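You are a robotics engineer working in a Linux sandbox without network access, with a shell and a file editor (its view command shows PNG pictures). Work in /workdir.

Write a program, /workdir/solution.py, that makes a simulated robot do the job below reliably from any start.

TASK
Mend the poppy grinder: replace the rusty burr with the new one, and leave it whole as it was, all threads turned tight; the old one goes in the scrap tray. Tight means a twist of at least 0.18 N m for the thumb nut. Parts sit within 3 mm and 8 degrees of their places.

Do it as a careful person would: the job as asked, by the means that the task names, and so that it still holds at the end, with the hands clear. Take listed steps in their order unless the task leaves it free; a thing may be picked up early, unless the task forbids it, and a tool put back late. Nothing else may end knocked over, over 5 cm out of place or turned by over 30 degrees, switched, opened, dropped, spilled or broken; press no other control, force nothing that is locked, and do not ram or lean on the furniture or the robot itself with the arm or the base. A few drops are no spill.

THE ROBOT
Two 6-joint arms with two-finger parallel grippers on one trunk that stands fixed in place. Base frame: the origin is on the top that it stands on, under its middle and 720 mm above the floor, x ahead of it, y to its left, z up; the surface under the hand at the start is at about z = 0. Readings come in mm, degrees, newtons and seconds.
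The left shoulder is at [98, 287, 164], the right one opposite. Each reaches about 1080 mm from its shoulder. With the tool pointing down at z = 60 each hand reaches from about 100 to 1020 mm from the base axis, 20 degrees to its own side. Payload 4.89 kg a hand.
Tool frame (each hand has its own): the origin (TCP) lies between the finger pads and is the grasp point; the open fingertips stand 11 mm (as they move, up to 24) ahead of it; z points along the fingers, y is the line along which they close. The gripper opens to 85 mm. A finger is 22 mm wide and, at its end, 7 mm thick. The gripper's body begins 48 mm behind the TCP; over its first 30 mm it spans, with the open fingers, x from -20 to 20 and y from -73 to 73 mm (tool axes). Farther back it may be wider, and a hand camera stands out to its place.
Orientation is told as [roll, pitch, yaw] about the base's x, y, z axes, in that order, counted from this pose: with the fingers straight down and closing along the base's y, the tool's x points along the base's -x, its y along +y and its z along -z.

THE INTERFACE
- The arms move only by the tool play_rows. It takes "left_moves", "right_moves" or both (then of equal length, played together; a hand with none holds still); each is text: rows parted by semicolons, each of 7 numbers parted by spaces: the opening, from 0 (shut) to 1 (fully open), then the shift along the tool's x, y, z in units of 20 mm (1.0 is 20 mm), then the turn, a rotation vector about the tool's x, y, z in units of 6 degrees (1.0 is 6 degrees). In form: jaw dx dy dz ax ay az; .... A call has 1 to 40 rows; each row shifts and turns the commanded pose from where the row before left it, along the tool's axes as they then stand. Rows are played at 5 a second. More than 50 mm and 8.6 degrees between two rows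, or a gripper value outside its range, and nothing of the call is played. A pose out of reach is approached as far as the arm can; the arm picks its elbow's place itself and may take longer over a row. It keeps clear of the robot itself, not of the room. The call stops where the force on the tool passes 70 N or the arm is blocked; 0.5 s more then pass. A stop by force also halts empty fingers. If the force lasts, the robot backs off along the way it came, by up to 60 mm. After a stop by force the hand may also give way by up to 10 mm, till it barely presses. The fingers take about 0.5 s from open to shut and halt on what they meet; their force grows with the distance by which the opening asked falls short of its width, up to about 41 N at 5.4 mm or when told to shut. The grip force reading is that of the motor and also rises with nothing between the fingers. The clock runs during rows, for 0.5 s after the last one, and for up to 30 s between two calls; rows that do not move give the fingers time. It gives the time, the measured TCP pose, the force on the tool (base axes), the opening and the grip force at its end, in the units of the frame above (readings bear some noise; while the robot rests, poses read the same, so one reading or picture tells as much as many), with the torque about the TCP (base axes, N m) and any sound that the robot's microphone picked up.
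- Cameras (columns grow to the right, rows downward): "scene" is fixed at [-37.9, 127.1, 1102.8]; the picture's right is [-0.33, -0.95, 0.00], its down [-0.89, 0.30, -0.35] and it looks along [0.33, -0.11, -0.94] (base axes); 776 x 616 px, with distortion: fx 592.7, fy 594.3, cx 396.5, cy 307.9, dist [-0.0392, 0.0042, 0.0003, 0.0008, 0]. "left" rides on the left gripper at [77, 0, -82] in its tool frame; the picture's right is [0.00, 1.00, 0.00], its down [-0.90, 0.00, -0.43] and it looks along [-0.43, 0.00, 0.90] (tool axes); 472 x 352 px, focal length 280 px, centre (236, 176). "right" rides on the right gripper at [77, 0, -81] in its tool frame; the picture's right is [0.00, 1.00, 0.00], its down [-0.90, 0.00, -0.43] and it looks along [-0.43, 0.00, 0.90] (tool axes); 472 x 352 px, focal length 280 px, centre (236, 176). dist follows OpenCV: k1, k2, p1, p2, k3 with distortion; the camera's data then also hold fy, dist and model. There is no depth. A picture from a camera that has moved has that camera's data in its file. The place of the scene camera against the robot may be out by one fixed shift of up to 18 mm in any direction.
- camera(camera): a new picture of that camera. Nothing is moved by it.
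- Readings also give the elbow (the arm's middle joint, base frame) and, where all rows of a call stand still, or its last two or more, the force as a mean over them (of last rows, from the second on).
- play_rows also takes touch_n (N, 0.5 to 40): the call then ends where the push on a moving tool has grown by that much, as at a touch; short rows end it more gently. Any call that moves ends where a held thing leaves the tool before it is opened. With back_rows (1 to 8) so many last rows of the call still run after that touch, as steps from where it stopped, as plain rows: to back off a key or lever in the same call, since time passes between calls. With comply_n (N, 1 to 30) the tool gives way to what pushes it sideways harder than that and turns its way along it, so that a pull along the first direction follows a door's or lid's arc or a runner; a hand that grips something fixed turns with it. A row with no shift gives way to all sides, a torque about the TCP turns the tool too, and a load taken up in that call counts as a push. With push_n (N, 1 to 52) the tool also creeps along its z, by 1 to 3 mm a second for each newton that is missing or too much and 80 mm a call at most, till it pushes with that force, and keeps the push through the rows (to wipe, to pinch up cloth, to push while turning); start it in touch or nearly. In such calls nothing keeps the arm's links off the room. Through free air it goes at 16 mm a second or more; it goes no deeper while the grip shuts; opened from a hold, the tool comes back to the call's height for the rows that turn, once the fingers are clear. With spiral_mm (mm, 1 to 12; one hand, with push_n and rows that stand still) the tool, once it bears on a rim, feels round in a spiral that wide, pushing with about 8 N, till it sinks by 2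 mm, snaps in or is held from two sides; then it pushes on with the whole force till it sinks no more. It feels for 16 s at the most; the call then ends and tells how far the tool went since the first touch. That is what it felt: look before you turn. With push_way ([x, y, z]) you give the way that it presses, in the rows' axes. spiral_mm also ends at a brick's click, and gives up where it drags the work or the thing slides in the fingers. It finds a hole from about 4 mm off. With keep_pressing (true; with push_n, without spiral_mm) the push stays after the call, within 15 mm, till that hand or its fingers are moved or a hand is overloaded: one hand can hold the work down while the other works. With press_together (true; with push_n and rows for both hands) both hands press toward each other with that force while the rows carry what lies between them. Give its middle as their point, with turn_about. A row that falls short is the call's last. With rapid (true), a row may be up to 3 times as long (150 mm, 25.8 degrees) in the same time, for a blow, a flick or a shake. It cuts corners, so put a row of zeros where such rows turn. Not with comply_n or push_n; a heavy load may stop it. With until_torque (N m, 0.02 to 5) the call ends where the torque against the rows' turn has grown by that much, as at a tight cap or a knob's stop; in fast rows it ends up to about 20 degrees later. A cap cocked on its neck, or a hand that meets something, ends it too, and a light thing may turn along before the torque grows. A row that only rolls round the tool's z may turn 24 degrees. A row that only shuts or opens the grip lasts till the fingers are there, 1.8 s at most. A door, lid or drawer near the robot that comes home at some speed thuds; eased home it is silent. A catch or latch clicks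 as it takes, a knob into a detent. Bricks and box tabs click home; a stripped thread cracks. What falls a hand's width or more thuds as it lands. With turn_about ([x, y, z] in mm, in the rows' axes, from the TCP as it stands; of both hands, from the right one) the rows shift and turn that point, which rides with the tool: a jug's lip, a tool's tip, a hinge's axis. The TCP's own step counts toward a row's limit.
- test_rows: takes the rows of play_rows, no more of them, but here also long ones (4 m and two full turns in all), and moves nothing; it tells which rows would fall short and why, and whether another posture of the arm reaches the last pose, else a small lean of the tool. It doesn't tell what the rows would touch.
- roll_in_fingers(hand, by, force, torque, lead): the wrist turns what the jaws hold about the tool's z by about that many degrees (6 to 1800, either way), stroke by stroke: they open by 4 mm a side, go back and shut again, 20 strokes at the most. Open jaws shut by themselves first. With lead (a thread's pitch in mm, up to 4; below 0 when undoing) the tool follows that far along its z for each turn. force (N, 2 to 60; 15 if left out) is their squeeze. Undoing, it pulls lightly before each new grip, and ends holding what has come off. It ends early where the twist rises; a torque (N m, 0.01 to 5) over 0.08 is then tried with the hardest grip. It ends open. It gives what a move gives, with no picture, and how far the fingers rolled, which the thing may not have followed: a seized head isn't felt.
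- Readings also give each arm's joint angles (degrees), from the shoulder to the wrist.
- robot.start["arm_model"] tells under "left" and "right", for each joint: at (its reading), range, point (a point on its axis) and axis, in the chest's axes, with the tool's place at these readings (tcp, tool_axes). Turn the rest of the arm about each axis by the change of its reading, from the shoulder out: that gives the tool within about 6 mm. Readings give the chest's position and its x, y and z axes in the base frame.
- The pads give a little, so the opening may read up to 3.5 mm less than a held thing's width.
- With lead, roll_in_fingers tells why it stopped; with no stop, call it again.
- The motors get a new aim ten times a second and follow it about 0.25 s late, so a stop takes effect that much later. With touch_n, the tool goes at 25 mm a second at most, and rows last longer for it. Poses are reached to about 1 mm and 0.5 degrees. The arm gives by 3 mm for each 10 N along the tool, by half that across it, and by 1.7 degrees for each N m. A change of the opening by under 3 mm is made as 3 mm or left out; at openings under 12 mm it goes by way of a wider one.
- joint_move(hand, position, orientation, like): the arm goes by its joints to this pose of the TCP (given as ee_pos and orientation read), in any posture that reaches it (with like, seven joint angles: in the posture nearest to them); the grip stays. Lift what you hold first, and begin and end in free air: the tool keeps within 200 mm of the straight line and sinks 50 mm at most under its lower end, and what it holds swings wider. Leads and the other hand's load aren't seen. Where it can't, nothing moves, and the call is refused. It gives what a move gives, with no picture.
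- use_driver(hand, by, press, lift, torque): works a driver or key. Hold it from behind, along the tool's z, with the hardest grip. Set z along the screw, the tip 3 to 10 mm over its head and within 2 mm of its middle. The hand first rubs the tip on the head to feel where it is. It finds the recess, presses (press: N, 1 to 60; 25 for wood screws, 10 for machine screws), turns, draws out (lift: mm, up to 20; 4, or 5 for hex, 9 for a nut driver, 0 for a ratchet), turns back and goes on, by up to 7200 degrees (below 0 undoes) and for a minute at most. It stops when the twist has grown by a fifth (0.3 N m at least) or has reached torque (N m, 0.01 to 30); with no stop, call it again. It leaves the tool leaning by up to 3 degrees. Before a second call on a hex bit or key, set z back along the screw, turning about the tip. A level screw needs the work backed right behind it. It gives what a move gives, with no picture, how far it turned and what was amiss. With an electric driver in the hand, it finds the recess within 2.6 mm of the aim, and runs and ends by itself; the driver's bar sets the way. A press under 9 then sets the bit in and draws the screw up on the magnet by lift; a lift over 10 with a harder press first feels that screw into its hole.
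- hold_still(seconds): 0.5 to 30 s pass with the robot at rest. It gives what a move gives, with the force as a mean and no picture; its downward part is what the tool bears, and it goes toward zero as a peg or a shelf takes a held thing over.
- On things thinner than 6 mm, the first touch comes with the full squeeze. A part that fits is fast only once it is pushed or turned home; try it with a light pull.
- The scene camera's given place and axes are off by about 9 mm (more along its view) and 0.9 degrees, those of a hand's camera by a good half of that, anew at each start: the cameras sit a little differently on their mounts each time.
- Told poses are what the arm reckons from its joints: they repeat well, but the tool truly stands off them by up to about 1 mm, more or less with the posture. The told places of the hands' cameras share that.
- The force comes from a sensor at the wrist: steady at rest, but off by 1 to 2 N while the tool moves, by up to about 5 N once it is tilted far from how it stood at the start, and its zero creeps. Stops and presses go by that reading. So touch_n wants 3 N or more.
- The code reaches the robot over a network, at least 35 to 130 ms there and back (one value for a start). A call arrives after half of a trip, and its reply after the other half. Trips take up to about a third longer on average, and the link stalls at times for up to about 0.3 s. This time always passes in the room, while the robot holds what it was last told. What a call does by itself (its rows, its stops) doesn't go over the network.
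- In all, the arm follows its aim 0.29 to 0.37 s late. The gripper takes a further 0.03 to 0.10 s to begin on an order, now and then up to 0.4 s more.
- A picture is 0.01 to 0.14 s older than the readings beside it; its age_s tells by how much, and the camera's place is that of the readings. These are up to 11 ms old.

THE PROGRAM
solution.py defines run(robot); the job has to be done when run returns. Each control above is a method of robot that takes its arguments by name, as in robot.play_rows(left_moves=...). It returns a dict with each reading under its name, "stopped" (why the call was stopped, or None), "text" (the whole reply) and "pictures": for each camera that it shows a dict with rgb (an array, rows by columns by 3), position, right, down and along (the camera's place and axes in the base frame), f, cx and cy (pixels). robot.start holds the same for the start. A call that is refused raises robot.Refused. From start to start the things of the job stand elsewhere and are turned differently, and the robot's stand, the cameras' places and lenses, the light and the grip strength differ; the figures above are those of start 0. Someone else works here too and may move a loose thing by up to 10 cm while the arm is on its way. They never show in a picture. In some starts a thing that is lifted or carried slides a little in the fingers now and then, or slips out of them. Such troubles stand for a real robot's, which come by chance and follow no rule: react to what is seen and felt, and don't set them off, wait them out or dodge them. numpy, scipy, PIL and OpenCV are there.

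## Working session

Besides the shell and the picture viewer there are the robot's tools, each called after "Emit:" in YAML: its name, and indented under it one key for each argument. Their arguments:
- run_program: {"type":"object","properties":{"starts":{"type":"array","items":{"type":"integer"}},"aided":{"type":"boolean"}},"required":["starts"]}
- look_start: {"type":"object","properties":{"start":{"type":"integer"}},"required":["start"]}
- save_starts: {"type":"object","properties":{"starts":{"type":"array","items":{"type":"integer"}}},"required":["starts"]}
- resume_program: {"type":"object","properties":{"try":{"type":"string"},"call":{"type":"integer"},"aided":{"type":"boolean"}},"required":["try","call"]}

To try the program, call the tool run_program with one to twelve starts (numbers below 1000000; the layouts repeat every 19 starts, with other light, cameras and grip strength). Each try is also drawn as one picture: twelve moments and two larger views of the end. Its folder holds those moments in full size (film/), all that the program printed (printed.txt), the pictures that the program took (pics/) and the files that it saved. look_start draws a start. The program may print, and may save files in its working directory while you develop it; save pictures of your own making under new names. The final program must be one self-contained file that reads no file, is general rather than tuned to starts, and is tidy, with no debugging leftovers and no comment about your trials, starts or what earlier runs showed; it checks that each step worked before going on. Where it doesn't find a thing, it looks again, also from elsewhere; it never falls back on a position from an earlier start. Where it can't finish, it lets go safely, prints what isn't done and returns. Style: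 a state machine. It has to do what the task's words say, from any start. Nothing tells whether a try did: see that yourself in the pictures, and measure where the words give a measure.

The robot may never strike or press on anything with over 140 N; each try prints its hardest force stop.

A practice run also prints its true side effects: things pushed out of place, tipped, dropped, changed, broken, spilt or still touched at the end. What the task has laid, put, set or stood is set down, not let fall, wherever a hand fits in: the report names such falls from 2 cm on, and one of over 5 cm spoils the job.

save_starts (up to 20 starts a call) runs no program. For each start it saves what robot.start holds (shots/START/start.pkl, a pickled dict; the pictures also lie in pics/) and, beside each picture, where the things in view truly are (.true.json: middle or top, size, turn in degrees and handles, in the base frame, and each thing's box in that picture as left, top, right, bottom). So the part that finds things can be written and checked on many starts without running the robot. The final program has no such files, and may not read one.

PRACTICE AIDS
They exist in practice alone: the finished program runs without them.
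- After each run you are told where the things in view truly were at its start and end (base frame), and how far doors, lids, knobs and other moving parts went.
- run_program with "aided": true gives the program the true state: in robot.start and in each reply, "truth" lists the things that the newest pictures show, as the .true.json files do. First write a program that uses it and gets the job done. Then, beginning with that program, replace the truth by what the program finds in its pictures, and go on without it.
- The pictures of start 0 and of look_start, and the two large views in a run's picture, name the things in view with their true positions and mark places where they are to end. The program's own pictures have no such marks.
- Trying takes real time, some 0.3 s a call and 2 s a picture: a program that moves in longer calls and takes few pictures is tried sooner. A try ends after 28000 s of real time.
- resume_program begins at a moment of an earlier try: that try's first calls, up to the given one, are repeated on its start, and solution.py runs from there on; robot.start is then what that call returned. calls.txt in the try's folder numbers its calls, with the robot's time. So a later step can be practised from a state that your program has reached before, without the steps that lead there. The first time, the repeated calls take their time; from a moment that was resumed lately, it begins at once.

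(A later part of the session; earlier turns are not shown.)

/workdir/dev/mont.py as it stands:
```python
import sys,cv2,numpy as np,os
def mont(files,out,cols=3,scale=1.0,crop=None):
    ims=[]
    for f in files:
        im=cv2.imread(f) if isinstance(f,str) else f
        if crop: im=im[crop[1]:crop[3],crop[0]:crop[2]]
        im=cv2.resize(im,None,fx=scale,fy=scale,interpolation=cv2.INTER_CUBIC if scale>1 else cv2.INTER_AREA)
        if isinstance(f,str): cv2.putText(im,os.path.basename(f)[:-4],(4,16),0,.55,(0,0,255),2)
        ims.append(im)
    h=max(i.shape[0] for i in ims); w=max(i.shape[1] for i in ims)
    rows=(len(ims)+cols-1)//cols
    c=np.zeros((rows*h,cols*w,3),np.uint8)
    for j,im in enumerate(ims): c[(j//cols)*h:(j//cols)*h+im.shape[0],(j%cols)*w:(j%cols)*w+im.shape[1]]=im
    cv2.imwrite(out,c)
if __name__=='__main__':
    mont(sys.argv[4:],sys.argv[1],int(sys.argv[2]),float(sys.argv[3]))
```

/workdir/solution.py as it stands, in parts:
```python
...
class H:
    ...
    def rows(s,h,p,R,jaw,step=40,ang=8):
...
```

Emit:
resume_program:
  try: "003_start5"
  call: 38
  aided: true

```text
start 5: the program ran to its end; ended at 265 s after 67 calls; force stops 2, the hardest at 78 N; side effects: none; picture: runs/004_start5/film.png
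truly, at the start (base frame, mm): new burr middle [290.0, 255.0, 37.0], turned -40.0 degrees; poppy grinder crank middle [267.0, 45.0, 96.0], turned -94.0 degrees; thrust collar middle [270.0, 87.0, 95.0], turned -94.0 degrees; thumb nut middle [270.0, 87.0, 110.0], turned -94.0 degrees; rusty burr middle [270.0, 87.0, 64.0], turned -94.0 degrees; scrap tray top [450.0, 230.0, 16.0], turned -94.0 degrees; poppy grinder board middle [345.0, 82.0, 6.0], turned -94.0 degrees; poppy grinder middle [265.0, 87.0, 62.0], turned -94.0 degrees; scrap tray middle [450.0, 230.0, 23.0], turned -94.0 degrees
truly, at the end (base frame, mm): new burr middle [290.0, 255.0, 37.0], turned -40.0 degrees; poppy grinder crank middle [267.0, 44.0, 93.0], turned -94.0 degrees; thrust collar middle [270.0, 87.0, 97.0], turned -92.0 degrees; thumb nut middle [296.0, 81.0, 74.0], turned 175.0 degrees; rusty burr middle [270.0, 87.0, 64.0], turned -94.0 degrees; scrap tray top [450.0, 230.0, 16.0], turned -94.0 degrees; poppy grinder middle [265.0, 87.0, 62.0], turned -94.0 degrees; poppy grinder board middle [345.0, 82.0, 6.0], turned -94.0 degrees; scrap tray middle [450.0, 230.0, 23.0], turned -94.0 degrees
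rinder crank [267.0, 44.0, 93.0] -94.0 6 [68.0, 118.0]
     rusty burr [270.0, 87.0, 64.0] -94.0 0 [39.0, 88.0]
move [270.2  86.8 106. ] t 253.1 [268.8, 88.3, 135.8] [2.4, 0.4, -130.3] F [-0.2, 0.5, 4.5] T [-0.06, 0.05, -0.01] gap 0.0 24.9 STOP stopped in row 9 (right hand): the force on the tool passed its limit at 75 N (the readings are from after the stop); the commanded pose is now the measured one
     poppy grinder crank [267.0, 44.0, 93.0] -94.0 6 [68.0, 118.0]
     rusty burr [270.0, 87.0, 64.0] -94.0 0 [39.0, 88.0]
move [270.2  86.8 112. ] t 254.8 [268.8, 88.2, 135.6] [2.3, 0.8, -130.2] F [-12.0, -8.0, 60.4] T [-0.3, 0.31, -0.04] gap 0.0 22.5  
     poppy grinder crank [267.0, 44.0, 93.0] -94.0 6 [68.0, 118.0]
     rusty burr [270.0, 87.0, 63.0] -94.0 0 [39.0, 88.0]
move [270.2  86.8 125. ] t 255.8 [269.0, 88.6, 135.8] [2.3, 0.8, -130.2] F [0.3, 0.7, 6.1] T [0.01, 0.11, -0.01] gap 0.0 24.4 STOP stopped in row 3 (right hand): the force on the tool passed its limit at 78 N (the readings are from after the stop); the commanded pose is now the measured one
     poppy grinder crank [267.0, 44.0, 93.0] -94.0 6 [68.0, 118.0]
     rusty burr [270.0, 87.0, 64.0] -94.0 0 [39.0, 88.0]
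move [270.2  86.8 150. ] t 257.1 [269.9, 86.3, 149.6] [2.3, 0.8, -130.2] F [-0.1, 0.3, -0.5] T [-0.02, -0.01, -0.02] gap 0.0 24.6  
     poppy grinder crank [267.0, 44.0, 93.0] -94.0 6 [68.0, 118.0]
     rusty burr [270.0, 87.0, 64.0] -94.0 0 [39.0, 88.0]
move [340 -30 165] t 258.1 [274.5, 77.9, 150.5] [2.8, 0.9, -130.7] F [-0.2, 0.4, 0.1] T [-0.05, -0.01, 0.0] gap 0.0 25.1  
move [340 -30  60] t 258.9 [277.0, 72.1, 145.6] [2.8, 0.9, -131.3] F [-0.1, 0.3, 0.3] T [-0.05, 0.0, 0.01] gap 0.0 24.6  
move [340 -30  25] t 260.4 [280.7, 64.5, 134.6] [3.3, 1.0, -132.2] F [0.0, 0.6, 0.1] T [-0.07, 0.01, 0.01] gap 0.0 25.3  
     poppy grinder crank [267.0, 44.0, 93.0] -94.0 6 [68.0, 118.0]
grip t 262.1 [280.6, 64.5, 134.6] [3.3, 1.0, -132.2] F [0.3, 0.4, 0.2] T [-0.03, 0.06, -0.01] gap 47.2 0.0  
move [340 -30  80] t 262.9 [284.1, 59.7, 134.3] [2.7, 1.5, -132.7] F [-2.1, 5.1, 8.3] T [0.23, 0.21, -0.01] gap 48.4 3.3  
     poppy grinder crank [267.0, 44.0, 93.0] -94.0 6 [68.0, 118.0]
move [340 -30 165] t 263.8 [288.2, 49.2, 134.0] [3.9, 1.1, -133.7] F [-0.1, 0.4, 0.2] T [-0.03, -0.01, -0.02] gap 47.2 0.1  
move [270.2  86.8 150. ] t 264.7 [287.7, 50.0, 134.3] [3.9, 1.1, -133.7] F [0.1, 0.0, -0.2] T [0.04, 0.02, 0.0] gap 47.2 0.0  
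     rusty burr [270.0, 87.0, 64.0] -94.0 0 [39.0, 88.0]
```

```bash
cd /workdir; d=$(ls -d runs/* | tail -1); echo $d; cut -c1-170 $d/printed.txt
```

```text
runs/004_start5
move [270.2  86.8 165. ] t 225.8 [269.9, 86.7, 164.5] [-1.2, -0.4, -156.2] F [0.1, 0.1, -0.2] T [-0.01, 0.03, -0.03] gap 32.0 32.5  
move [270.2  86.8 165. ] t 227.3 [269.1, 87.5, 165.0] [-0.7, -0.1, -131.9] F [-0.1, -0.4, 0.0] T [0.08, -0.01, -0.02] gap 32.0 31.9  
move [420  60 165] t 228.2 [278.0, 86.7, 164.9] [-0.7, -0.1, -132.4] F [0.0, -0.1, -0.3] T [0.05, 0.01, -0.01] gap 32.0 32.0  
move [420  60  50] t 229.0 [286.0, 85.9, 157.4] [-0.2, 0.0, -132.9] F [-0.2, 0.6, -0.1] T [-0.07, -0.03, 0.0] gap 32.0 32.2  
move [420  60  25] t 230.5 [293.9, 85.3, 147.2] [-0.2, 0.0, -133.4] F [-0.1, 0.5, -0.2] T [-0.05, 0.03, 0.0] gap 32.0 32.3  
grip t 231.9 [293.9, 85.3, 147.2] [-0.2, 0.0, -133.4] F [0.2, 0.5, 0.7] T [-0.04, 0.06, 0.0] gap 46.8 0.1  
move [420  60  70] t 232.8 [301.7, 84.7, 142.1] [0.3, 0.1, -133.9] F [-0.4, 0.1, 0.0] T [0.01, -0.02, 0.01] gap 46.8 0.0  
     thumb nut [296.0, 81.0, 74.0] 175.0 155 [60.0, 89.0]
move [420  60 165] t 233.7 [310.1, 83.6, 144.5] [0.3, 0.1, -134.4] F [-0.2, 0.6, -0.4] T [-0.06, -0.03, -0.02] gap 46.8 0.1  
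move [270.2  86.8 150. ] t 234.7 [270.1, 87.4, 149.8] [0.4, 0.2, -134.4] F [0.0, 0.6, 0.0] T [-0.04, 0.02, 0.02] gap 46.8 0.1  
move [270.2  86.8 117. ] t 236.3 [269.1, 87.8, 146.4] [0.3, 0.2, -130.8] F [0.4, -0.1, -0.1] T [0.02, 0.07, 0.0] gap 38.6 0.0  
grip t 237.7 [269.1, 87.8, 146.4] [0.3, 0.2, -130.8] F [0.9, -0.1, -0.2] T [0.03, 0.15, -0.01] gap 0.0 27.3  
move [270.2  86.8 150. ] t 238.7 [270.0, 87.3, 149.7] [0.3, 0.2, -130.9] F [-0.1, 0.1, -0.1] T [0.0, 0.0, -0.01] gap 0.0 26.7  
     poppy grinder crank [267.0, 44.0, 93.0] -94.0 6 [68.0, 118.0]
     thrust collar [270.0, 87.0, 97.0] -92.0 6 [89.0, 105.0]
move [420 -10 165] t 239.6 [269.1, 87.8, 149.6] [0.8, 0.3, -130.8] F [0.5, 0.3, 0.0] T [-0.01, 0.06, 0.0] gap 0.0 26.8  
move [420 -10  50] t 240.4 [276.3, 83.8, 144.3] [0.8, 0.3, -131.4] F [-0.1, 0.6, 0.3] T [-0.07, 0.02, -0.01] gap 0.0 27.0  
move [420 -10  25] t 241.6 [282.2, 79.6, 138.6] [1.4, -0.1, -131.8] F [0.4, 0.5, 0.5] T [-0.06, 0.06, -0.01] gap 0.0 26.4  
move [420 -10  25] t 242.8 [287.4, 76.7, 133.7] [1.9, 0.0, -132.8] F [-0.2, 0.5, 0.2] T [-0.06, 0.0, -0.02] gap 0.0 26.6  
grip t 244.2 [287.2, 76.8, 134.2] [1.8, 0.1, -132.8] F [1.1, -0.2, 2.4] T [-0.01, 0.07, -0.01] gap 38.2 0.1  
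move [420 -10  70] t 245.1 [287.2, 76.8, 134.2] [1.8, 0.1, -132.8] F [1.0, -0.1, 2.5] T [-0.05, 0.07, -0.01] gap 38.2 0.1  
     thrust collar [270.0, 87.0, 97.0] -92.0 6 [89.0, 105.0]
move [420 -10 165] t 246.1 [293.7, 71.9, 134.9] [1.8, 0.0, -133.3] F [-0.4, 0.5, -0.2] T [-0.07, -0.04, -0.01] gap 37.8 0.1  
move [270.2  86.8 150. ] t 246.9 [270.7, 87.4, 150.2] [1.9, 0.1, -133.3] F [0.1, 0.2, -0.4] T [0.03, 0.05, 0.01] gap 37.8 0.0  
move [270.2  86.8 150. ] t 248.0 [269.0, 88.1, 150.1] [2.3, 0.2, -130.2] F [0.9, -0.5, 0.0] T [0.1, 0.13, 0.0] gap 46.8 0.1  
move [270.2  86.8 102. ] t 248.8 [267.9, 88.7, 150.0] [2.3, 0.2, -130.3] F [0.8, -0.1, -0.1] T [0.04, 0.1, 0.0] gap 46.8 0.1  
grip t 250.3 [267.9, 88.7, 149.9] [2.3, 0.2, -130.3] F [0.9, -0.4, -0.3] T [0.07, 0.12, -0.01] gap 0.0 24.8  
     poppy grinder crank [267.0, 44.0, 93.0] -94.0 6 [68.0, 118.0]
     rusty burr [270.0, 87.0, 64.0] -94.0 0 [39.0, 88.0]
move [270.2  86.8 106. ] t 253.1 [268.8, 88.3, 135.8] [2.4, 0.4, -130.3] F [-0.2, 0.5, 4.5] T [-0.06, 0.05, -0.01] gap 0.0 24.9 STOP stopped in row 9 (right hand): the fo
     poppy grinder crank [267.0, 44.0, 93.0] -94.0 6 [68.0, 118.0]
     rusty burr [270.0, 87.0, 64.0] -94.0 0 [39.0, 88.0]
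move [270.2  86.8 112. ] t 254.8 [268.8, 88.2, 135.6] [2.3, 0.8, -130.2] F [-12.0, -8.0, 60.4] T [-0.3, 0.31, -0.04] gap 0.0 22.5  
     poppy grinder crank [267.0, 44.0, 93.0] -94.0 6 [68.0, 118.0]
     rusty burr [270.0, 87.0, 63.0] -94.0 0 [39.0, 88.0]
move [270.2  86.8 125. ] t 255.8 [269.0, 88.6, 135.8] [2.3, 0.8, -130.2] F [0.3, 0.7, 6.1] T [0.01, 0.11, -0.01] gap 0.0 24.4 STOP stopped in row 3 (right hand): the forc
     poppy grinder crank [267.0, 44.0, 93.0] -94.0 6 [68.0, 118.0]
     rusty burr [270.0, 87.0, 64.0] -94.0 0 [39.0, 88.0]
move [270.2  86.8 150. ] t 257.1 [269.9, 86.3, 149.6] [2.3, 0.8, -130.2] F [-0.1, 0.3, -0.5] T [-0.02, -0.01, -0.02] gap 0.0 24.6  
     poppy grinder crank [267.0, 44.0, 93.0] -94.0 6 [68.0, 118.0]
     rusty burr [270.0, 87.0, 64.0] -94.0 0 [39.0, 88.0]
move [340 -30 165] t 258.1 [274.5, 77.9, 150.5] [2.8, 0.9, -130.7] F [-0.2, 0.4, 0.1] T [-0.05, -0.01, 0.0] gap 0.0 25.1  
move [340 -30  60] t 258.9 [277.0, 72.1, 145.6] [2.8, 0.9, -131.3] F [-0.1, 0.3, 0.3] T [-0.05, 0.0, 0.01] gap 0.0 24.6  
move [340 -30  25] t 260.4 [280.7, 64.5, 134.6] [3.3, 1.0, -132.2] F [0.0, 0.6, 0.1] T [-0.07, 0.01, 0.01] gap 0.0 25.3  
     poppy grinder crank [267.0, 44.0, 93.0] -94.0 6 [68.0, 118.0]
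grip t 262.1 [280.6, 64.5, 134.6] [3.3, 1.0, -132.2] F [0.3, 0.4, 0.2] T [-0.03, 0.06, -0.01] gap 47.2 0.0  
move [340 -30  80] t 262.9 [284.1, 59.7, 134.3] [2.7, 1.5, -132.7] F [-2.1, 5.1, 8.3] T [0.23, 0.21, -0.01] gap 48.4 3.3  
     poppy grinder crank [267.0, 44.0, 93.0] -94.0 6 [68.0, 118.0]
move [340 -30 165] t 263.8 [288.2, 49.2, 134.0] [3.9, 1.1, -133.7] F [-0.1, 0.4, 0.2] T [-0.03, -0.01, -0.02] gap 47.2 0.1  
move [270.2  86.8 150. ] t 264.7 [287.7, 50.0, 134.3] [3.9, 1.1, -133.7] F [0.1, 0.0, -0.2] T [0.04, 0.02, 0.0] gap 47.2 0.0  
     rusty burr [270.0, 87.0, 64.0] -94.0 0 [39.0, 88.0]
```

```bash
cd /workdir; cat > dev/lib1.py <<'EOF'
import numpy as np, cv2, pickle
from scipy.spatial.transform import Rotation as Rot
R0=np.diag([-1.,1.,-1.])
def rpy2R(o): return Rot.from_euler('xyz',o,degrees=True).as_matrix()@R0
def Rz(a): return Rot.from_euler('z',a,degrees=True).as_matrix()
def down(yaw): return Rz(yaw)@R0
def wrap(a,p=360.): return (a+p/2)%p-p/2
SHOTS=[]
class Arm:
    def __init__(s,robot,h):
        s.r=robot; s.h=h; s.last=robot.start
        if h+'_ee_pos' not in s.last: s.last=robot.hold_still(seconds=.5)
        s.jaw=min(1,s.gap/85.) if s.last[h+'_finger_force']<5 else 0.
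        s.sync()
    pos=property(lambda s:np.array(s.last[s.h+'_ee_pos']))
    R=property(lambda s:rpy2R(s.last[s.h+'_orientation']))
    gap=property(lambda s:s.last[s.h+'_finger_gap'])
    F=property(lambda s:np.array(s.last[s.h+'_wrist_force']))
    def sync(s):
        s.cp,s.cR=s.pos,s.R
        q=s.last[s.h+'_joint angles']; g=q[0]-q[6]
        x=-s.cR[:,0]; y=np.degrees(np.arctan2(x[1],x[0]))
        s.yaw=g+wrap(y-g) if s.h=='right' else y
        s.rows=[]
    def log(s,tag):
        r=s.last;h=s.h
        print('%-14s %.1f'%(tag,r['t']),*r[h+'_ee_pos'],'|',*r[h+'_orientation'],'| e',*np.round(s.pos-s.cp,1),'| F',*r[h+'_wrist_force'],'| T',*r[h+'_wrist_torque'],'| g',r[h+'_finger_gap'],r[h+'_finger_force'],(r['stopped'] or '')[:90],r.get('sound',''))
    def row(s,d=(0,0,0),rv=(0,0,0)):
        s.rows.append([s.jaw,*(s.cR.T@np.array(d,float)/20),*(np.degrees(rv)/6)])
        s.cp=s.cp+d; s.cR=s.cR@Rot.from_rotvec(rv).as_matrix()
        return s
    def wait(s,n):
        for _ in range(n): s.row()
        return s
    def open(s,mm,n=2):
        s.jaw=mm/85.; return s.wait(n)
    def roll(s,by,step=23.5):
        n=int(np.ceil(abs(by)/step))
        for _ in range(n): s.row(rv=np.radians([0,0,-by/n]))
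        s.yaw+=by
        return s
    def to(s,p,yaw=None,lean=None,step=40):
        yaw=s.yaw if yaw is None else yaw
        p=np.array(p,float); L=np.eye(3) if lean is None else lean
        n=int(max(1,np.ceil(np.linalg.norm(p-s.cp)/step)))
        extra=abs(yaw-s.yaw)-8*n
        if extra>0: s.roll(np.sign(yaw-s.yaw)*extra)
        L0=Rot.from_matrix(s.cR@down(s.yaw).T).as_rotvec(); L1=Rot.from_matrix(L).as_rotvec()
        n=int(max(n,np.ceil(np.hypot(np.degrees(np.linalg.norm(L1-L0)),yaw-s.yaw)/8.2)))
        p0,y0=s.cp,s.yaw
        for i in range(1,n+1):
            u=i/n
            R=Rot.from_rotvec(L0+(L1-L0)*u).as_matrix()@down(y0+(yaw-y0)*u)
            s.row((p-p0)/n,Rot.from_matrix(s.cR.T@R).as_rotvec())
        s.yaw=yaw
        return s
    def go(s,tag='',**k):
        rows,s.rows=s.rows,[]
        for i in range(0,len(rows),40):
            t='; '.join(' '.join('%.5f'%v for v in r) for r in rows[i:i+40])
            s.last=s.r.play_rows(**{s.h+'_moves':t},**k)
            if s.last['stopped']: break
        s.log(tag)
        head=s.last['text'].split('\nt:')[0]
        ex={k:v for k,v in s.last.items() if not k.startswith(('left','right','chest')) and k not in('text','truth','pictures','t','stopped')}
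        if ex or not head.startswith('t:'): print('     >>',ex,'' if head.startswith('t:') else head[:250])
        if s.last['stopped'] or 'push_n' in k or 'comply_n' in k: s.sync()
        elif np.linalg.norm(s.pos-s.cp)>12: raise RuntimeError('fell short')
        return s.last
    def shot(s,name,*names):
        r=s.r.camera(camera=s.h); p=r['pictures'][s.h]
        cv2.imwrite(name+'.png',p['rgb'][:,:,::-1])
        SHOTS.append(dict(name=name,cam=s.h,pic=p,pos=s.pos,R=s.R,gap=s.gap,truth=r.get('truth')))
        pickle.dump(SHOTS,open('shots.pkl','wb'))
        for x in r.get('truth') or []:
            if any(n in x['name'] for n in names) and 'centre' in x: print('      #',x['name'][-10:],*x['centre'],'yaw',x['yaw'],'tilt',x['tilt'],x['foot_top_z'])
        return r
    def aim(s,target,dist,yaw,tilt):
        L=Rz(yaw)@Rot.from_euler('y',-tilt,degrees=True).as_matrix()@Rz(-yaw); R=L@down(yaw)
        c=np.array(target)-dist*(R@np.array([-.43,0,.903]))
        return s.to(c-R@np.array([77,0,-82.]),yaw,L)
def truth(r,name):
    for x in r['truth']:
        if name in x['name'] and 'centre' in x: return x
EOF
cat > dev/e4.py <<'EOF'
def run(robot):
    a=Arm(robot,'right'); l=Arm(robot,'left')
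    x,y=truth(robot.start,'thumb nut')['centre'][:2]
    l.aim([x,y,95],300,-110,50).aim([x,y,85],200,-110,55).go('left')
    a.to([x,y,260],-60).open(46,0).to([x,y,150],-105).to([x,y,126],step=12).go('over')
    z=126
    for i in range(10):
        a.open(0,1).roll(315).to([x,y,z+4]).wait(2).go('stroke')
        if a.pos[2]>z+3.2 and a.F[2]>-4: break
        z+=1.25*315/360
        a.to([x,y,z]).open(44,1).roll(-315).go('back')
    l.shot('a0','nut')
    a.to([x,y,165],step=10).go('lift'); l.shot('a1','nut')
    a.to([420,60,165],0).to([420,60,45]).go('carry'); a.shot('a2','nut'); a.to([420,60,25],step=5).go('down',touch_n=4)
    a.open(48).to([420,60,70]).go('up'); a.shot('a4','nut')
    a.to([420,60,150]).to([x,y,150]).go('over'); a.shot('b0'); l.shot('b1','collar','crank')
    a.open(40,0).to([x,y,150],-94).to([x,y,116],step=12).go('collar'); a.open(0,1).go('grip'); l.shot('b2','collar','crank'); a.shot('b3')
    a.to([x,y,126],step=4).go('lift');a.to([x,y,150],step=8).go('lift');l.shot('b4','collar','crank')
    a.to([420,-10,150],0).to([420,-10,45]).go('carry'); a.to([420,-10,25],step=5).go('down',touch_n=4)
    a.open(44).to([420,-10,70]).go('up'); a.shot('b5','collar')
    a.to([420,-10,150]).to([x,y,150]).go('over'); a.shot('c0'); l.shot('c1')
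    a.open(46,0).to([x,y,150],-94).go('turn'); a.shot('c2')
    a.to([x,y,102],step=12).go('crank'); a.open(0,1).go('grip'); l.shot('c4','crank','rusty'); a.shot('c5')
    for z in (106,112,125,150):
        a.to([x,y,z],step=4).go('lift'); l.shot('c6_%d'%z,'crank','rusty')
    a.shot('c7')
    a.to([350,-5,150]).to([350,-5,55]).go('carry'); a.to([350,-5,25],step=5).go('down',touch_n=4); a.shot('c8','crank')
    a.open(48).to([350,-5,90]).go('up'); a.shot('c9','crank')
    a.to([350,-5,150]).to([x,y,150],-4).go('over'); a.shot('d0','rusty'); l.shot('d1')
EOF
cat dev/lib1.py dev/e4.py > solution.py
```

```text
(no output)
```

Emit:
run_program:
  starts: [5]
  aided: true

```text
start 5: the program ran to its end; ended at 105 s after 63 calls; force stops 0; side effects: none; picture: runs/005_start5/film.png
truly, at the start (base frame, mm): new burr middle [290.0, 255.0, 37.0], turned -40.0 degrees; poppy grinder crank middle [267.0, 45.0, 96.0], turned -94.0 degrees; thrust collar middle [270.0, 87.0, 95.0], turned -94.0 degrees; thumb nut middle [270.0, 87.0, 110.0], turned -94.0 degrees; rusty burr middle [270.0, 87.0, 64.0], turned -94.0 degrees; scrap tray top [450.0, 230.0, 16.0], turned -94.0 degrees; poppy grinder board middle [345.0, 82.0, 6.0], turned -94.0 degrees; poppy grinder middle [265.0, 87.0, 62.0], turned -94.0 degrees; scrap tray middle [450.0, 230.0, 23.0], turned -94.0 degrees
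truly, at the end (base frame, mm): new burr middle [290.0, 255.0, 37.0], turned -40.0 degrees; poppy grinder crank middle [347.0, -46.0, 31.0], turned -94.0 degrees; thrust collar middle [419.0, -10.0, 19.0], turned 3.0 degrees; thumb nut middle [420.0, 61.0, 20.0], turned 113.0 degrees; rusty burr middle [270.0, 87.0, 64.0], turned -94.0 degrees; scrap tray top [450.0, 230.0, 16.0], turned -94.0 degrees; poppy grinder middle [265.0, 87.0, 62.0], turned -94.0 degrees; poppy grinder board middle [345.0, 82.0, 6.0], turned -94.0 degrees; scrap tray middle [450.0, 230.0, 23.0], turned -94.0 degrees
06 0.07 0.01 | g 44.1 0.1  
turn           88.5 270.1 87.4 149.9 | 0.0 0.0 -94.2 | e 0.1 0.4 -0.1 | F 0.5 0.4 0.3 | T -0.03 0.09 -0.02 | g 46.8 0.0  
crank          90.0 270.4 87.7 102.4 | 0.0 0.0 -94.1 | e 0.4 0.7 0.4 | F 0.3 0.2 0.4 | T -0.01 0.06 -0.01 | g 46.8 0.1  
grip           91.5 270.4 87.7 102.6 | 0.0 0.0 -94.1 | e 0.4 0.7 0.6 | F 0.1 0.1 0.6 | T -0.02 0.08 -0.01 | g 31.2 32.5  
      # nder crank 267.0 44.0 93.0 yaw -94.0 tilt 6 [69.0, 118.0]
      # rusty burr 270.0 87.0 64.0 yaw -94.0 tilt 0 [39.0, 88.0]
lift           92.4 270.0 87.7 106.0 | 0.0 0.1 -94.1 | e 0.0 0.7 0.0 | F 0.0 0.3 -0.3 | T -0.03 0.0 -0.01 | g 31.2 32.7  
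      # nder crank 267.0 44.0 97.0 yaw -94.0 tilt 6 [72.0, 121.0]
      # rusty burr 270.0 87.0 64.0 yaw -94.0 tilt 0 [39.0, 88.0]
lift           93.5 270.0 87.6 111.9 | 0.0 0.1 -94.1 | e 0.0 0.6 -0.1 | F -0.1 0.1 -0.9 | T 0.06 -0.03 0.0 | g 31.2 33.0  
      # nder crank 267.0 44.0 102.0 yaw -94.0 tilt 6 [78.0, 127.0]
      # rusty burr 270.0 87.0 64.0 yaw -94.0 tilt 0 [39.0, 88.0]
lift           95.0 270.2 87.8 125.2 | 0.0 0.1 -94.1 | e 0.2 0.8 0.2 | F 0.3 0.4 -1.6 | T 0.0 0.04 0.01 | g 31.2 32.8  
      # nder crank 267.0 44.0 116.0 yaw -94.0 tilt 6 [91.0, 140.0]
      # rusty burr 270.0 87.0 64.0 yaw -94.0 tilt 0 [39.0, 88.0]
lift           97.1 270.1 87.7 150.1 | 0.0 0.1 -94.1 | e 0.1 0.7 0.1 | F -0.3 0.0 -1.2 | T 0.06 -0.04 -0.01 | g 31.2 33.0  
      # nder crank 267.0 44.0 141.0 yaw -94.0 tilt 6 [116.0, 165.0]
      # rusty burr 270.0 87.0 64.0 yaw -94.0 tilt 0 [39.0, 88.0]
carry          99.3 349.9 -4.1 54.8 | 0.0 0.1 -94.1 | e -0.1 0.9 -0.2 | F -0.2 0.8 -0.3 | T -0.04 -0.03 -0.01 | g 31.2 33.1  
down           101.1 350.6 -3.8 35.8 | 0.0 0.1 -94.1 | e 0.6 1.2 10.8 | F 0.6 0.3 0.4 | T 0.06 0.08 0.02 | g 31.2 33.2 stopped in row 6 (right hand): the force on the tool changed by as much as was asked; the  
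     >> {'stopped in row 6 (right hand)': "the force on the tool changed by as much as was asked; the commanded pose now lies on the row's line, as far along as the tool got"} 
      # nder crank 347.0 -46.0 31.0 yaw -94.0 tilt 0 [12.0, 50.0]
up             102.8 349.2 -5.9 90.2 | 0.1 0.1 -94.1 | e -0.8 -0.9 0.2 | F 0.4 0.2 0.2 | T -0.01 0.07 -0.03 | g 48.4 0.0  
      # nder crank 347.0 -46.0 31.0 yaw -94.0 tilt 0 [12.0, 50.0]
over           105.3 269.2 87.0 150.7 | -0.4 -0.1 -3.9 | e -0.8 0.0 0.7 | F 0.6 -0.3 -0.2 | T 0.08 0.08 -0.01 | g 48.4 0.0  
      # rusty burr 270.0 87.0 64.0 yaw -94.0 tilt 0 [39.0, 88.0]
```

```bash
cd /workdir; d=$(ls -d runs/* | tail -1); echo $d; head -c 6000 $d/printed.txt
```

```text
runs/005_start5
left           3.7 297.9 167.5 134.9 | 0.0 -54.9 -110.0 | e -1.5 -0.2 0.7 | F -3.1 -2.8 1.0 | T 0.31 -0.24 0.24 | g 85.0 0.0  
over           6.9 270.3 86.9 126.4 | -0.1 0.2 -105.0 | e 0.3 -0.1 0.4 | F 0.1 0.5 -0.1 | T -0.06 0.01 0.0 | g 46.4 0.1  
stroke         11.5 270.5 87.0 127.2 | 0.1 0.1 -150.0 | e 0.5 0.0 -2.8 | F 0.9 1.2 -8.8 | T 0.0 0.05 0.0 | g 31.2 32.6  
back           15.5 270.2 87.5 126.8 | 0.1 -0.1 -105.1 | e 0.2 0.5 -0.3 | F 0.0 0.1 -0.3 | T 0.0 0.01 -0.01 | g 44.1 0.1  
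stroke         20.0 270.4 86.8 128.3 | 0.1 0.1 -149.7 | e 0.4 -0.2 -2.8 | F 4.0 0.0 -7.6 | T 0.03 0.03 -0.03 | g 31.2 33.0  
back           24.0 270.3 87.0 128.2 | 0.1 -0.2 -105.1 | e 0.3 0.0 0.0 | F -0.3 0.0 0.0 | T 0.01 -0.04 -0.01 | g 44.1 0.1  
stroke         28.4 270.6 87.0 129.1 | 0.1 0.2 -149.8 | e 0.6 0.0 -3.1 | F 3.7 -0.1 -7.3 | T 0.09 0.0 -0.01 | g 31.2 32.8  
back           32.5 270.4 87.0 129.1 | 0.1 -0.1 -105.1 | e 0.4 0.0 -0.2 | F -0.1 0.3 0.0 | T -0.04 0.0 -0.01 | g 44.1 0.0  
stroke         36.9 270.3 87.0 130.5 | 0.1 -0.1 -150.1 | e 0.3 0.0 -2.8 | F 0.5 0.5 -8.9 | T 0.05 0.01 0.02 | g 31.2 32.9  
back           41.0 269.9 87.1 130.2 | 0.1 -0.1 -105.2 | e -0.1 0.1 -0.2 | F -0.2 0.2 0.1 | T -0.01 -0.01 -0.01 | g 43.7 0.0  
stroke         45.5 270.5 87.1 131.7 | 0.0 -0.2 -150.0 | e 0.5 0.1 -2.7 | F 0.8 0.7 -8.6 | T 0.04 0.04 0.02 | g 30.8 32.3  
back           49.5 270.2 87.4 131.8 | 0.1 -0.1 -105.2 | e 0.2 0.4 0.3 | F 0.0 0.1 -0.1 | T 0.0 0.0 0.01 | g 44.9 0.1  
stroke         54.3 270.6 87.1 132.8 | 0.1 0.1 -149.9 | e 0.6 0.1 -2.7 | F 1.2 1.0 -8.8 | T 0.01 0.0 0.03 | g 30.8 32.9  
back           58.5 270.5 87.3 132.4 | 0.1 -0.1 -105.0 | e 0.5 0.3 -0.2 | F -0.1 0.6 0.2 | T -0.09 0.0 0.0 | g 44.5 0.0  
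stroke         63.0 270.1 87.2 136.3 | 0.0 0.0 -149.9 | e 0.1 0.2 -0.3 | F 0.3 -0.2 -0.9 | T 0.03 0.03 0.01 | g 30.8 32.5  
      # thumb nut 269.0 87.0 120.0 yaw -45.0 tilt 0 [112.0, 128.0]
lift           64.3 270.2 87.2 165.5 | 0.0 0.0 -149.9 | e 0.2 0.2 0.5 | F 0.2 0.2 -0.3 | T 0.0 0.04 0.0 | g 30.8 32.5  
      # thumb nut 269.0 87.0 149.0 yaw -45.0 tilt 0 [141.0, 157.0]
carry          67.9 420.3 60.5 45.0 | 0.0 -0.1 0.1 | e 0.3 0.5 0.0 | F 0.5 0.2 0.5 | T 0.0 0.09 0.01 | g 30.8 32.4  
      # thumb nut 420.0 61.0 29.0 yaw 105.0 tilt 0 [21.0, 37.0]
down           69.3 420.4 60.9 35.6 | 0.0 -0.1 0.1 | e 0.4 0.9 10.6 | F 0.0 -0.1 -0.2 | T 0.04 0.0 0.02 | g 29.6 29.5 stopped in row 4 (right hand): the force on the tool changed by as much as was asked; the  
     >> {'stopped in row 4 (right hand)': "the force on the tool changed by as much as was asked; the commanded pose now lies on the row's line, as far along as the tool got"} 
up             70.8 419.0 59.4 70.0 | 0.0 -0.1 0.2 | e -1.0 -0.6 0.0 | F -0.3 0.2 -0.5 | T -0.01 -0.03 -0.01 | g 48.4 0.1  
      # thumb nut 420.0 61.0 20.0 yaw 113.0 tilt 0 [12.0, 28.0]
over           72.6 269.2 86.4 150.9 | 0.0 -0.3 0.1 | e -0.8 -0.6 0.9 | F 0.1 0.2 -0.1 | T 0.01 0.03 -0.01 | g 48.4 0.0  
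      # nder crank 267.0 44.0 93.0 yaw -94.0 tilt 6 [68.0, 118.0]
      # ust collar 270.0 87.0 97.0 yaw -92.0 tilt 6 [89.0, 105.0]
collar         75.0 269.7 86.7 116.3 | 0.0 -0.1 -94.1 | e -0.3 -0.3 0.3 | F -0.1 0.3 0.3 | T -0.04 -0.02 0.0 | g 40.6 0.1  
grip           76.0 269.7 86.7 116.5 | 0.1 -0.1 -94.1 | e -0.3 -0.3 0.5 | F -0.2 0.2 0.8 | T -0.01 -0.06 0.0 | g 24.2 32.5  
      # nder crank 267.0 44.0 93.0 yaw -94.0 tilt 6 [68.0, 118.0]
      # ust collar 270.0 87.0 97.0 yaw -92.0 tilt 6 [89.0, 105.0]
lift           77.3 270.0 86.8 126.6 | 0.1 -0.1 -94.1 | e 0.0 -0.2 0.6 | F -0.3 -0.1 -1.2 | T 0.03 -0.03 0.0 | g 24.2 32.6  
lift           78.8 270.0 86.4 150.7 | 0.1 -0.1 -94.1 | e 0.0 -0.6 0.7 | F -0.2 0.3 -1.1 | T -0.02 -0.02 -0.02 | g 24.2 32.6  
      # nder crank 267.0 44.0 93.0 yaw -94.0 tilt 6 [68.0, 118.0]
      # ust collar 269.0 87.0 131.0 yaw -92.0 tilt 6 [123.0, 139.0]
carry          81.9 419.8 -10.3 45.2 | 0.0 0.0 -0.1 | e -0.2 -0.3 0.2 | F 0.2 0.5 -0.1 | T -0.05 0.03 0.0 | g 24.2 32.8  
down           83.2 419.6 -10.7 39.2 | 0.0 0.0 0.1 | e -0.4 -0.7 14.2 | F 0.5 0.4 -0.7 | T -0.05 0.06 -0.02 | g 24.2 32.9 stopped in row 3 (right hand): the force on the tool changed by as much as was asked; the  
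     >> {'stopped in row 3 (right hand)': "the force on the tool changed by as much as was asked; the commanded pose now lies on the row's line, as far along as the tool got"} 
up             84.7 420.1 -10.4 70.0 | 0.0 0.0 0.1 | e 0.1 -0.4 0.0 | F 0.0 0.2 -0.1 | T -0.02 0.02 -0.02 | g 44.1 0.1  
      # ust collar 419.0 -10.0 19.0 yaw 3.0 tilt 0 [12.0, 25.0]
over           86.8 269.7 87.6 149.9 | -0.1 -0.1 0.0 | e -0.3 0.6 -0.1 | F 0.4 0.6 -0.2 | T -0.06 0.07 0.01 | g 44.1 0.1  
turn           88.5 270.1 87.4 149.9 | 0.0 0.0 -94.2 | e 0.1 0.4 -0.1 | F 0.5 0.4 0.3 | T -0.03 0.09 -0.02 | g 46.8 0.0  
crank          90.0 270.4 87.7 102.4 | 0.0 0.0 -94.1 | e 0.4 0.7 0.4 | F 0.3 0.2 0.4 | T -0.01 0.06 -0.01 | g 46.8 0.1  
grip           91.5 270.4 87.7 102.6 | 0.0 0.0 -94.1 | e 0.4 0.7 0.6 | F 0.1 0.1 0.6 | T -0.02 0.08 -0.01 | g 31.2 32.5  
      # nder crank 267.0 44.0 93.0 yaw -94.0 tilt 6 [69.0, 118.0]
      # rusty burr 270.0 87.0 64.0 yaw -94.0 tilt 0 [39.0, 88.0]
lift           92.4 270.0 87.7 106.0 | 0.0 0.1 -94.1 | e 0.0 0.7 0.0 | F 0.0 0.3 -0.3 | T -0.03 0.0 -0.01 | g 31.2 32.7  
      # nder crank 267.0 44.0 97.0 yaw -94.0 tilt 6 [72.0, 121.0]
      # rusty burr 270.0 87.0 64.0 yaw -94.0 tilt 0 [39.0, 88.0]
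lift           93.5 270.0 87.6 111.9 | 0.0 0.1 -94.1 | e 0.0 0.6 -0.1 | F -0.1 0.1 -0.9 | T 0.06 -0.03 0.0 | g 31.2 33.0  
      # nder crank 267.0 44.0 102.0 yaw -94.0 tilt 6 [78.0, 127.0]
      # rusty burr 270.0 87.0 64.0 yaw -94.0 tilt 0 [39.0, 88.0]
lift           95.0 270.2 87.8 125.2 | 0.0 0.1 -94.1 | e 0.2 0.8 0.2 | F 0.3 0.4 -1.6 | T 0.0 0.04 0.01 | g 31.2 32.8  
      # nder crank 267.0 44.0 116.0 yaw -94.0 tilt 6 [91.0, 140.0]
      # rusty burr 270.0 87.0 64.0 yaw -94.0 tilt 0 [39.0, 88.0]
lift           97.1 270.1 87.7 150.1 | 
```

```bash
cd /workdir/runs/005_start5; python3 ../../dev/mont.py ../../tmp/m.png 3 1.3 a4.png b0.png b5.png c0.png c2.png c7.png c9.png d0.png b3.png; python3 - <<'EOF'
import sys; sys.path.insert(0,'../../dev')
from mont import mont
mont(['a1.png','b2.png','c1.png','c4.png','c6_125.png','d1.png'],'../../tmp/m2.png',3,3,(140,90,340,270))
EOF
```

```text
(no output)
```

View /workdir/tmp/m.png

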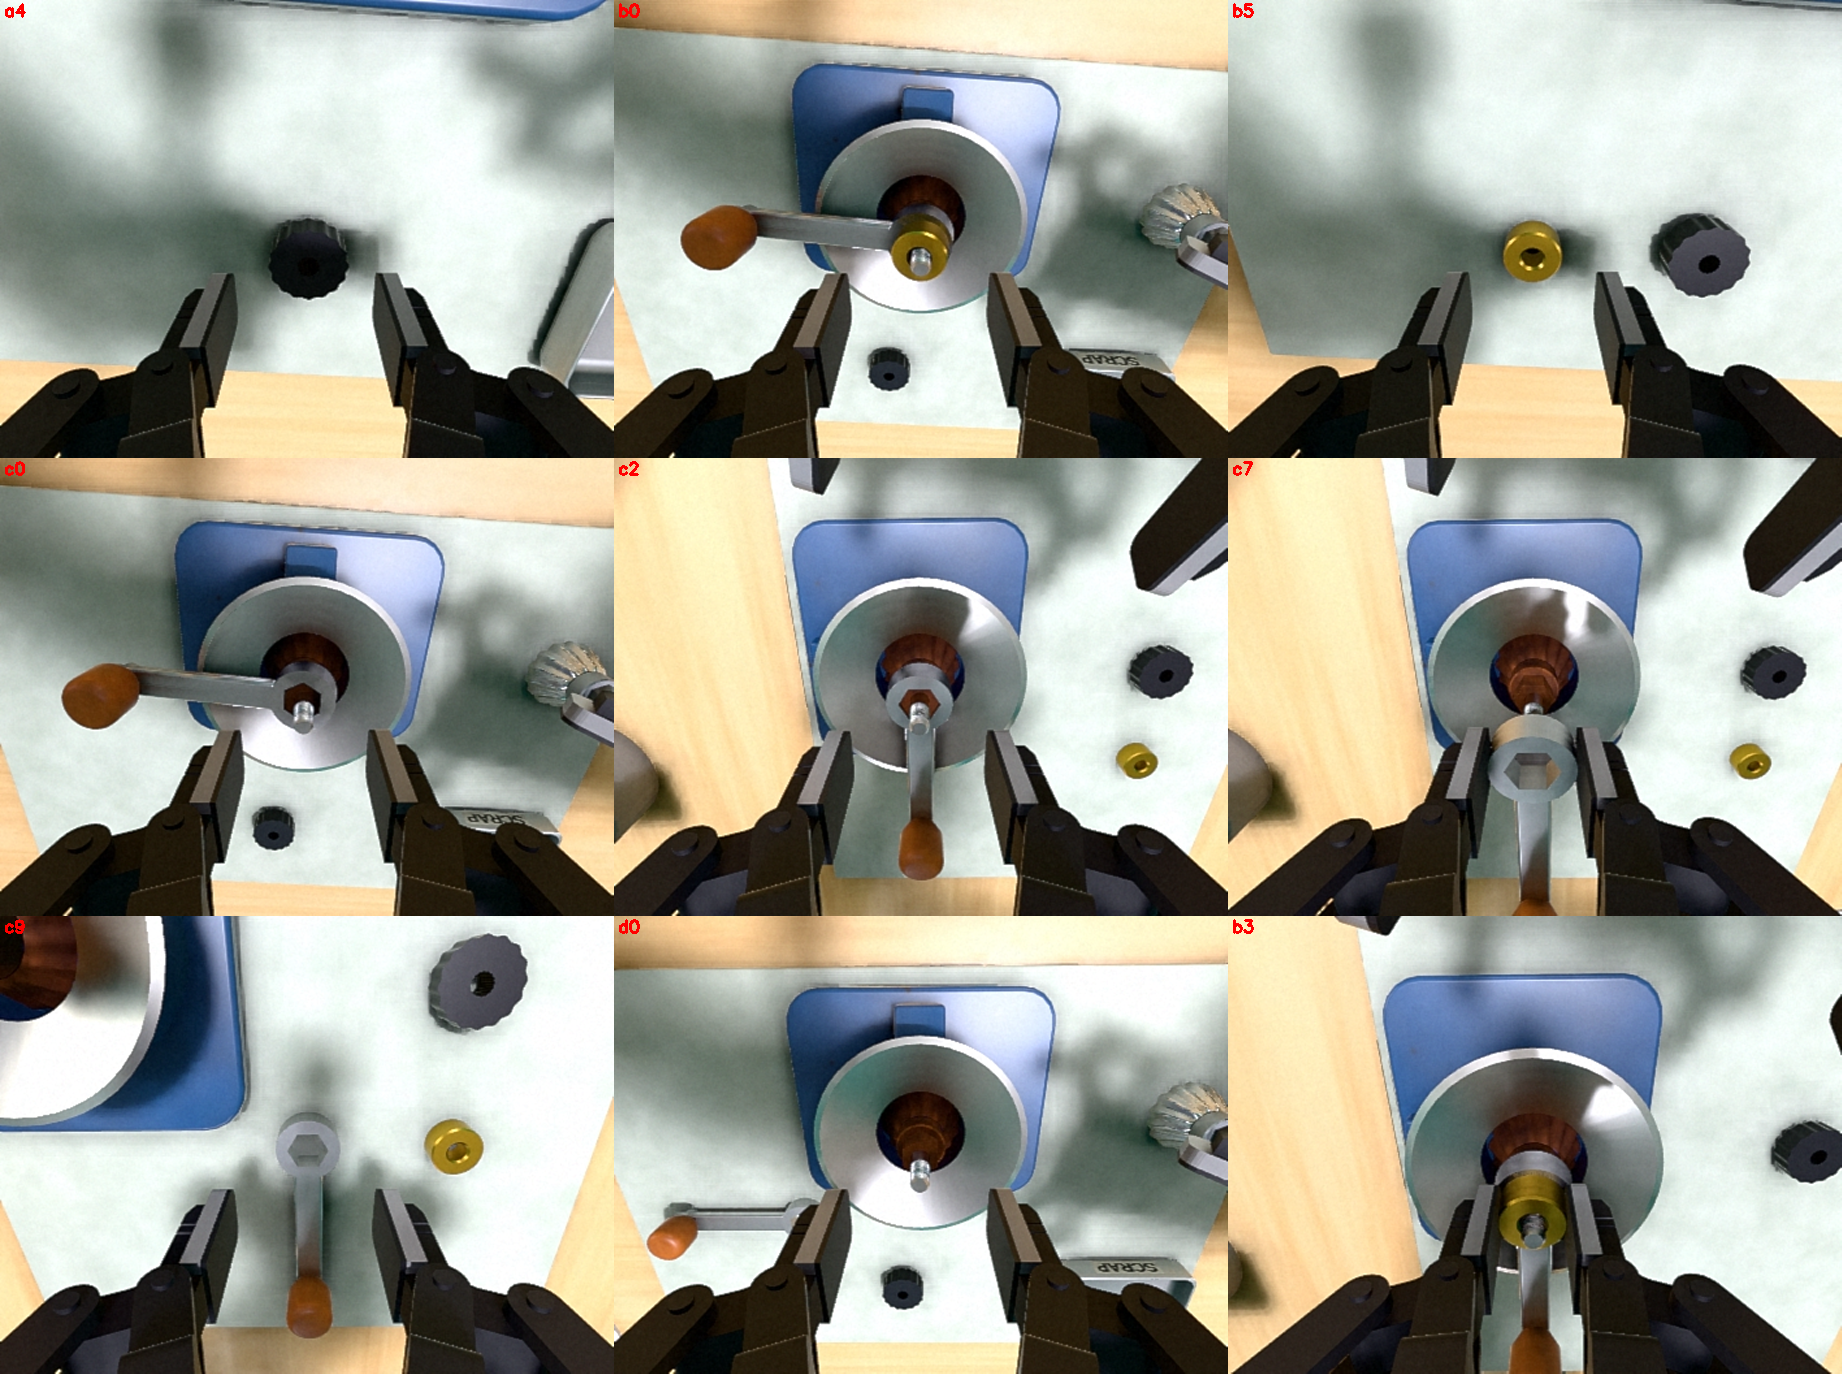

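View /workdir/tmp/m2.png

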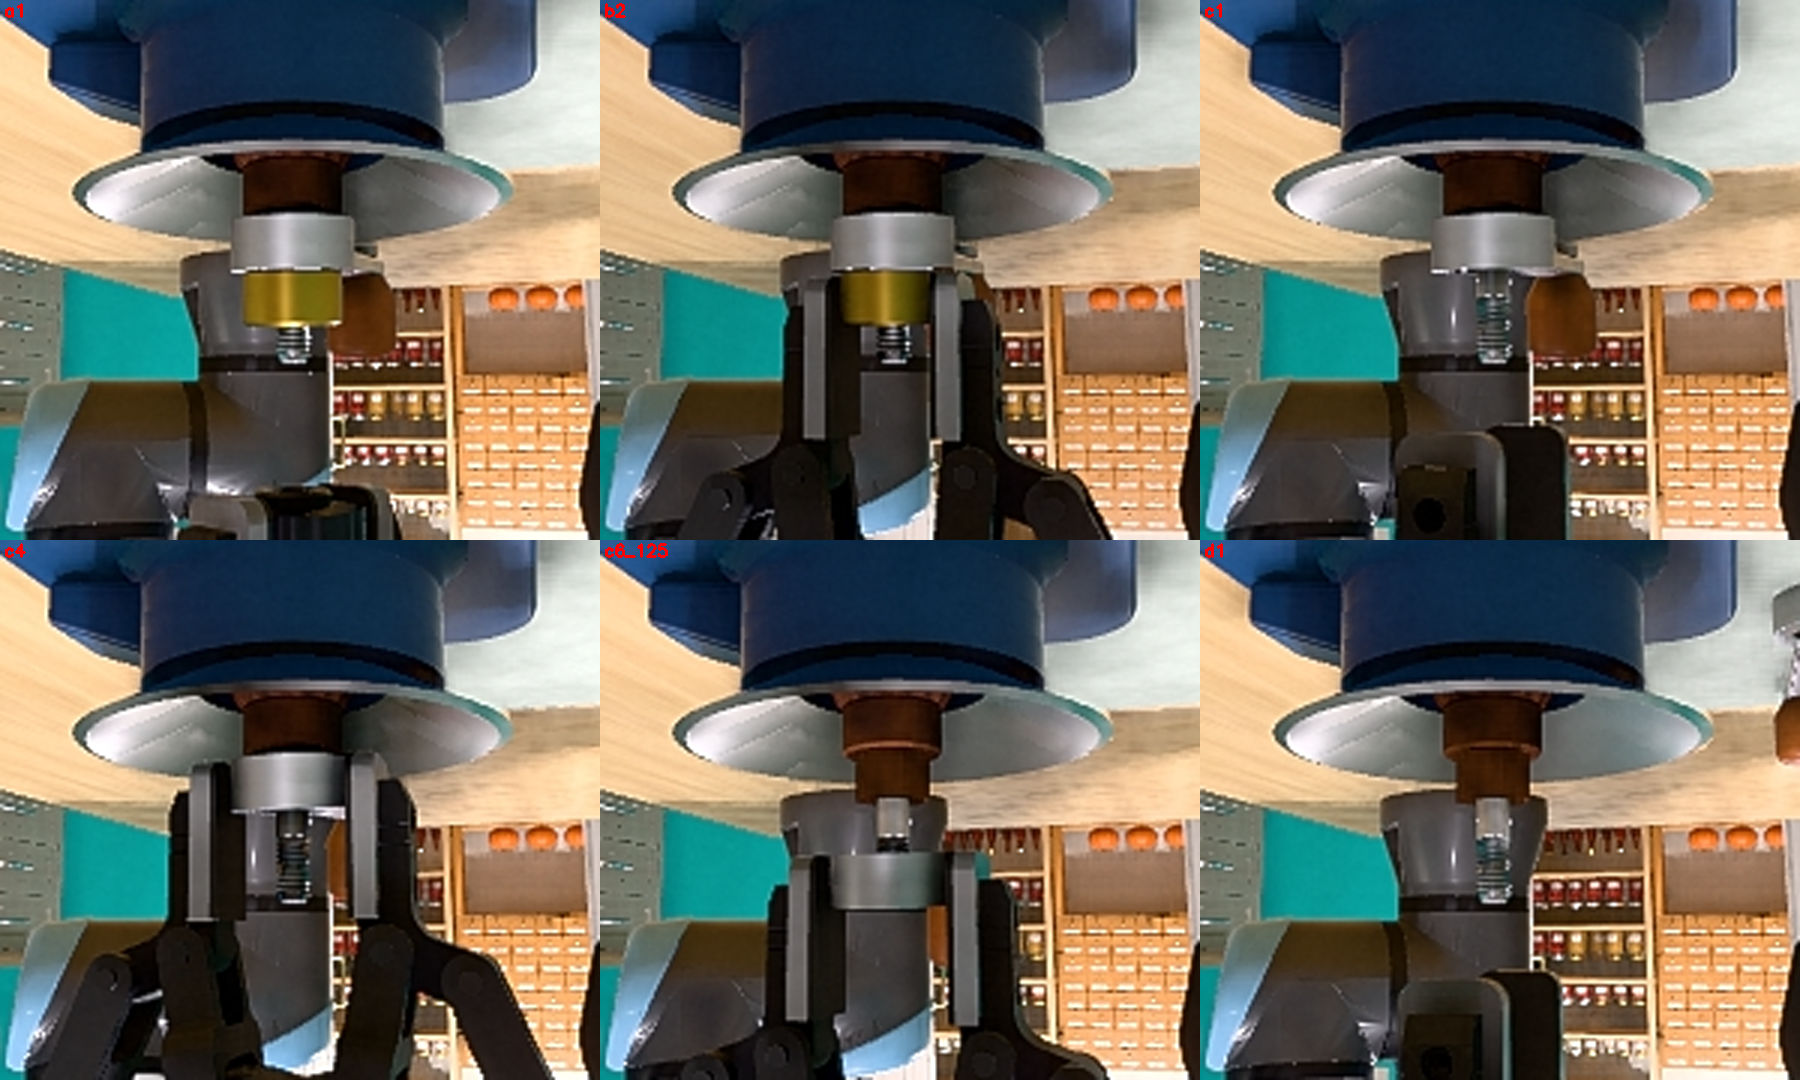

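```bash
cd /workdir; cat > dev/e5.py <<'EOF'
def run(robot):
    a=Arm(robot,'right'); l=Arm(robot,'left')
    x,y=270.2,87
    def fix(p,yaw=None):
        a.to(p,yaw).go('go'); e=np.array(p)-a.pos; a.cp=a.cp-e; a.to(p).go('fix')
    l.aim([x,y,110],330,-110,50).go('left')
    a.open(36,0).to([x,y,102],step=12).go('burr'); a.open(0,1).go('grip'); a.shot('e0','rusty')
    a.to([x,y,112],step=4).go('lift'); a.to([x,y,182],step=12).go('lift'); a.shot('e1','rusty'); l.shot('e2')
    a.to([380,60,182]).to([380,60,130]).go('carry'); l.to([420,520,300],-30).go('left away')
    a.to([450,230,130]).to([450,230,88]).go('carry'); a.shot('e3'); a.to([450,230,70],step=5).go('down',touch_n=4)
    a.open(40).to([450,230,130]).go('up'); a.shot('e4','rusty')
    a.to([290,255,130],-10).go('over'); a.shot('f0','new')
    a.to([290,255,75],step=15).go('down'); a.shot('f1'); a.open(0,1).go('grip'); a.shot('f2','new')
    a.to([290,255,182],-4).go('lift'); a.shot('f3','new')
    fix([x,y,182]); a.shot('f4','new')
    a.to([x,y,165],step=3).go('down',touch_n=4); a.shot('f5','new')
    if a.pos[2]>170:
        a.wait(5).go('spiral',push_n=6,spiral_mm=4); print(a.last['text'][:400]); a.shot('f6','new')
    a.to([*a.cp[:2],95],step=5).go('down',touch_n=6); a.shot('f7','new')
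    a.open(36).to([x,y,150]).go('up'); a.shot('f8','new')
    a.open(46,0).to([350,-5,150],-94).to([350,-5,36.5],step=25).go('crank'); a.open(0,1).go('grip'); a.shot('g0','crank')
    a.to([350,-5,142]).go('lift'); a.shot('g1','crank'); fix([x,y,142]); a.shot('g2','crank')
    a.to([x,y,120],step=10).go('down'); a.to([x,y,97],step=4).go('down',touch_n=4); a.shot('g3','crank','new')
    a.open(46).to([x,y,150]).go('up'); a.shot('g4','crank','new')
    a.open(44,0).to([419.5,-10,150],0).to([419.5,-10,38],step=25).go('collar'); a.open(0,1).go('grip'); a.shot('h0','collar')
    a.to([419.5,-10,150]).go('lift');  fix([x,y,143],-94); a.shot('h1','collar')
    a.to([x,y,110],step=4).go('down',touch_n=4); a.shot('h2','collar','crank')
    a.open(44).to([x,y,150]).go('up'); a.shot('h3','collar','crank')
    a.open(50,0).to([420,61,150],0).to([420,61,36.5],step=25).go('nut'); a.open(0,1).go('grip'); a.shot('i0','nut')
    a.to([420,61,150]).go('lift');  fix([x,y,143],210); a.shot('i1','nut')
    a.to([x,y,125],step=3).go('down',touch_n=4); a.shot('i2','nut','collar')
EOF
cat dev/lib1.py dev/e5.py > solution.py
```

```text
(no output)
```

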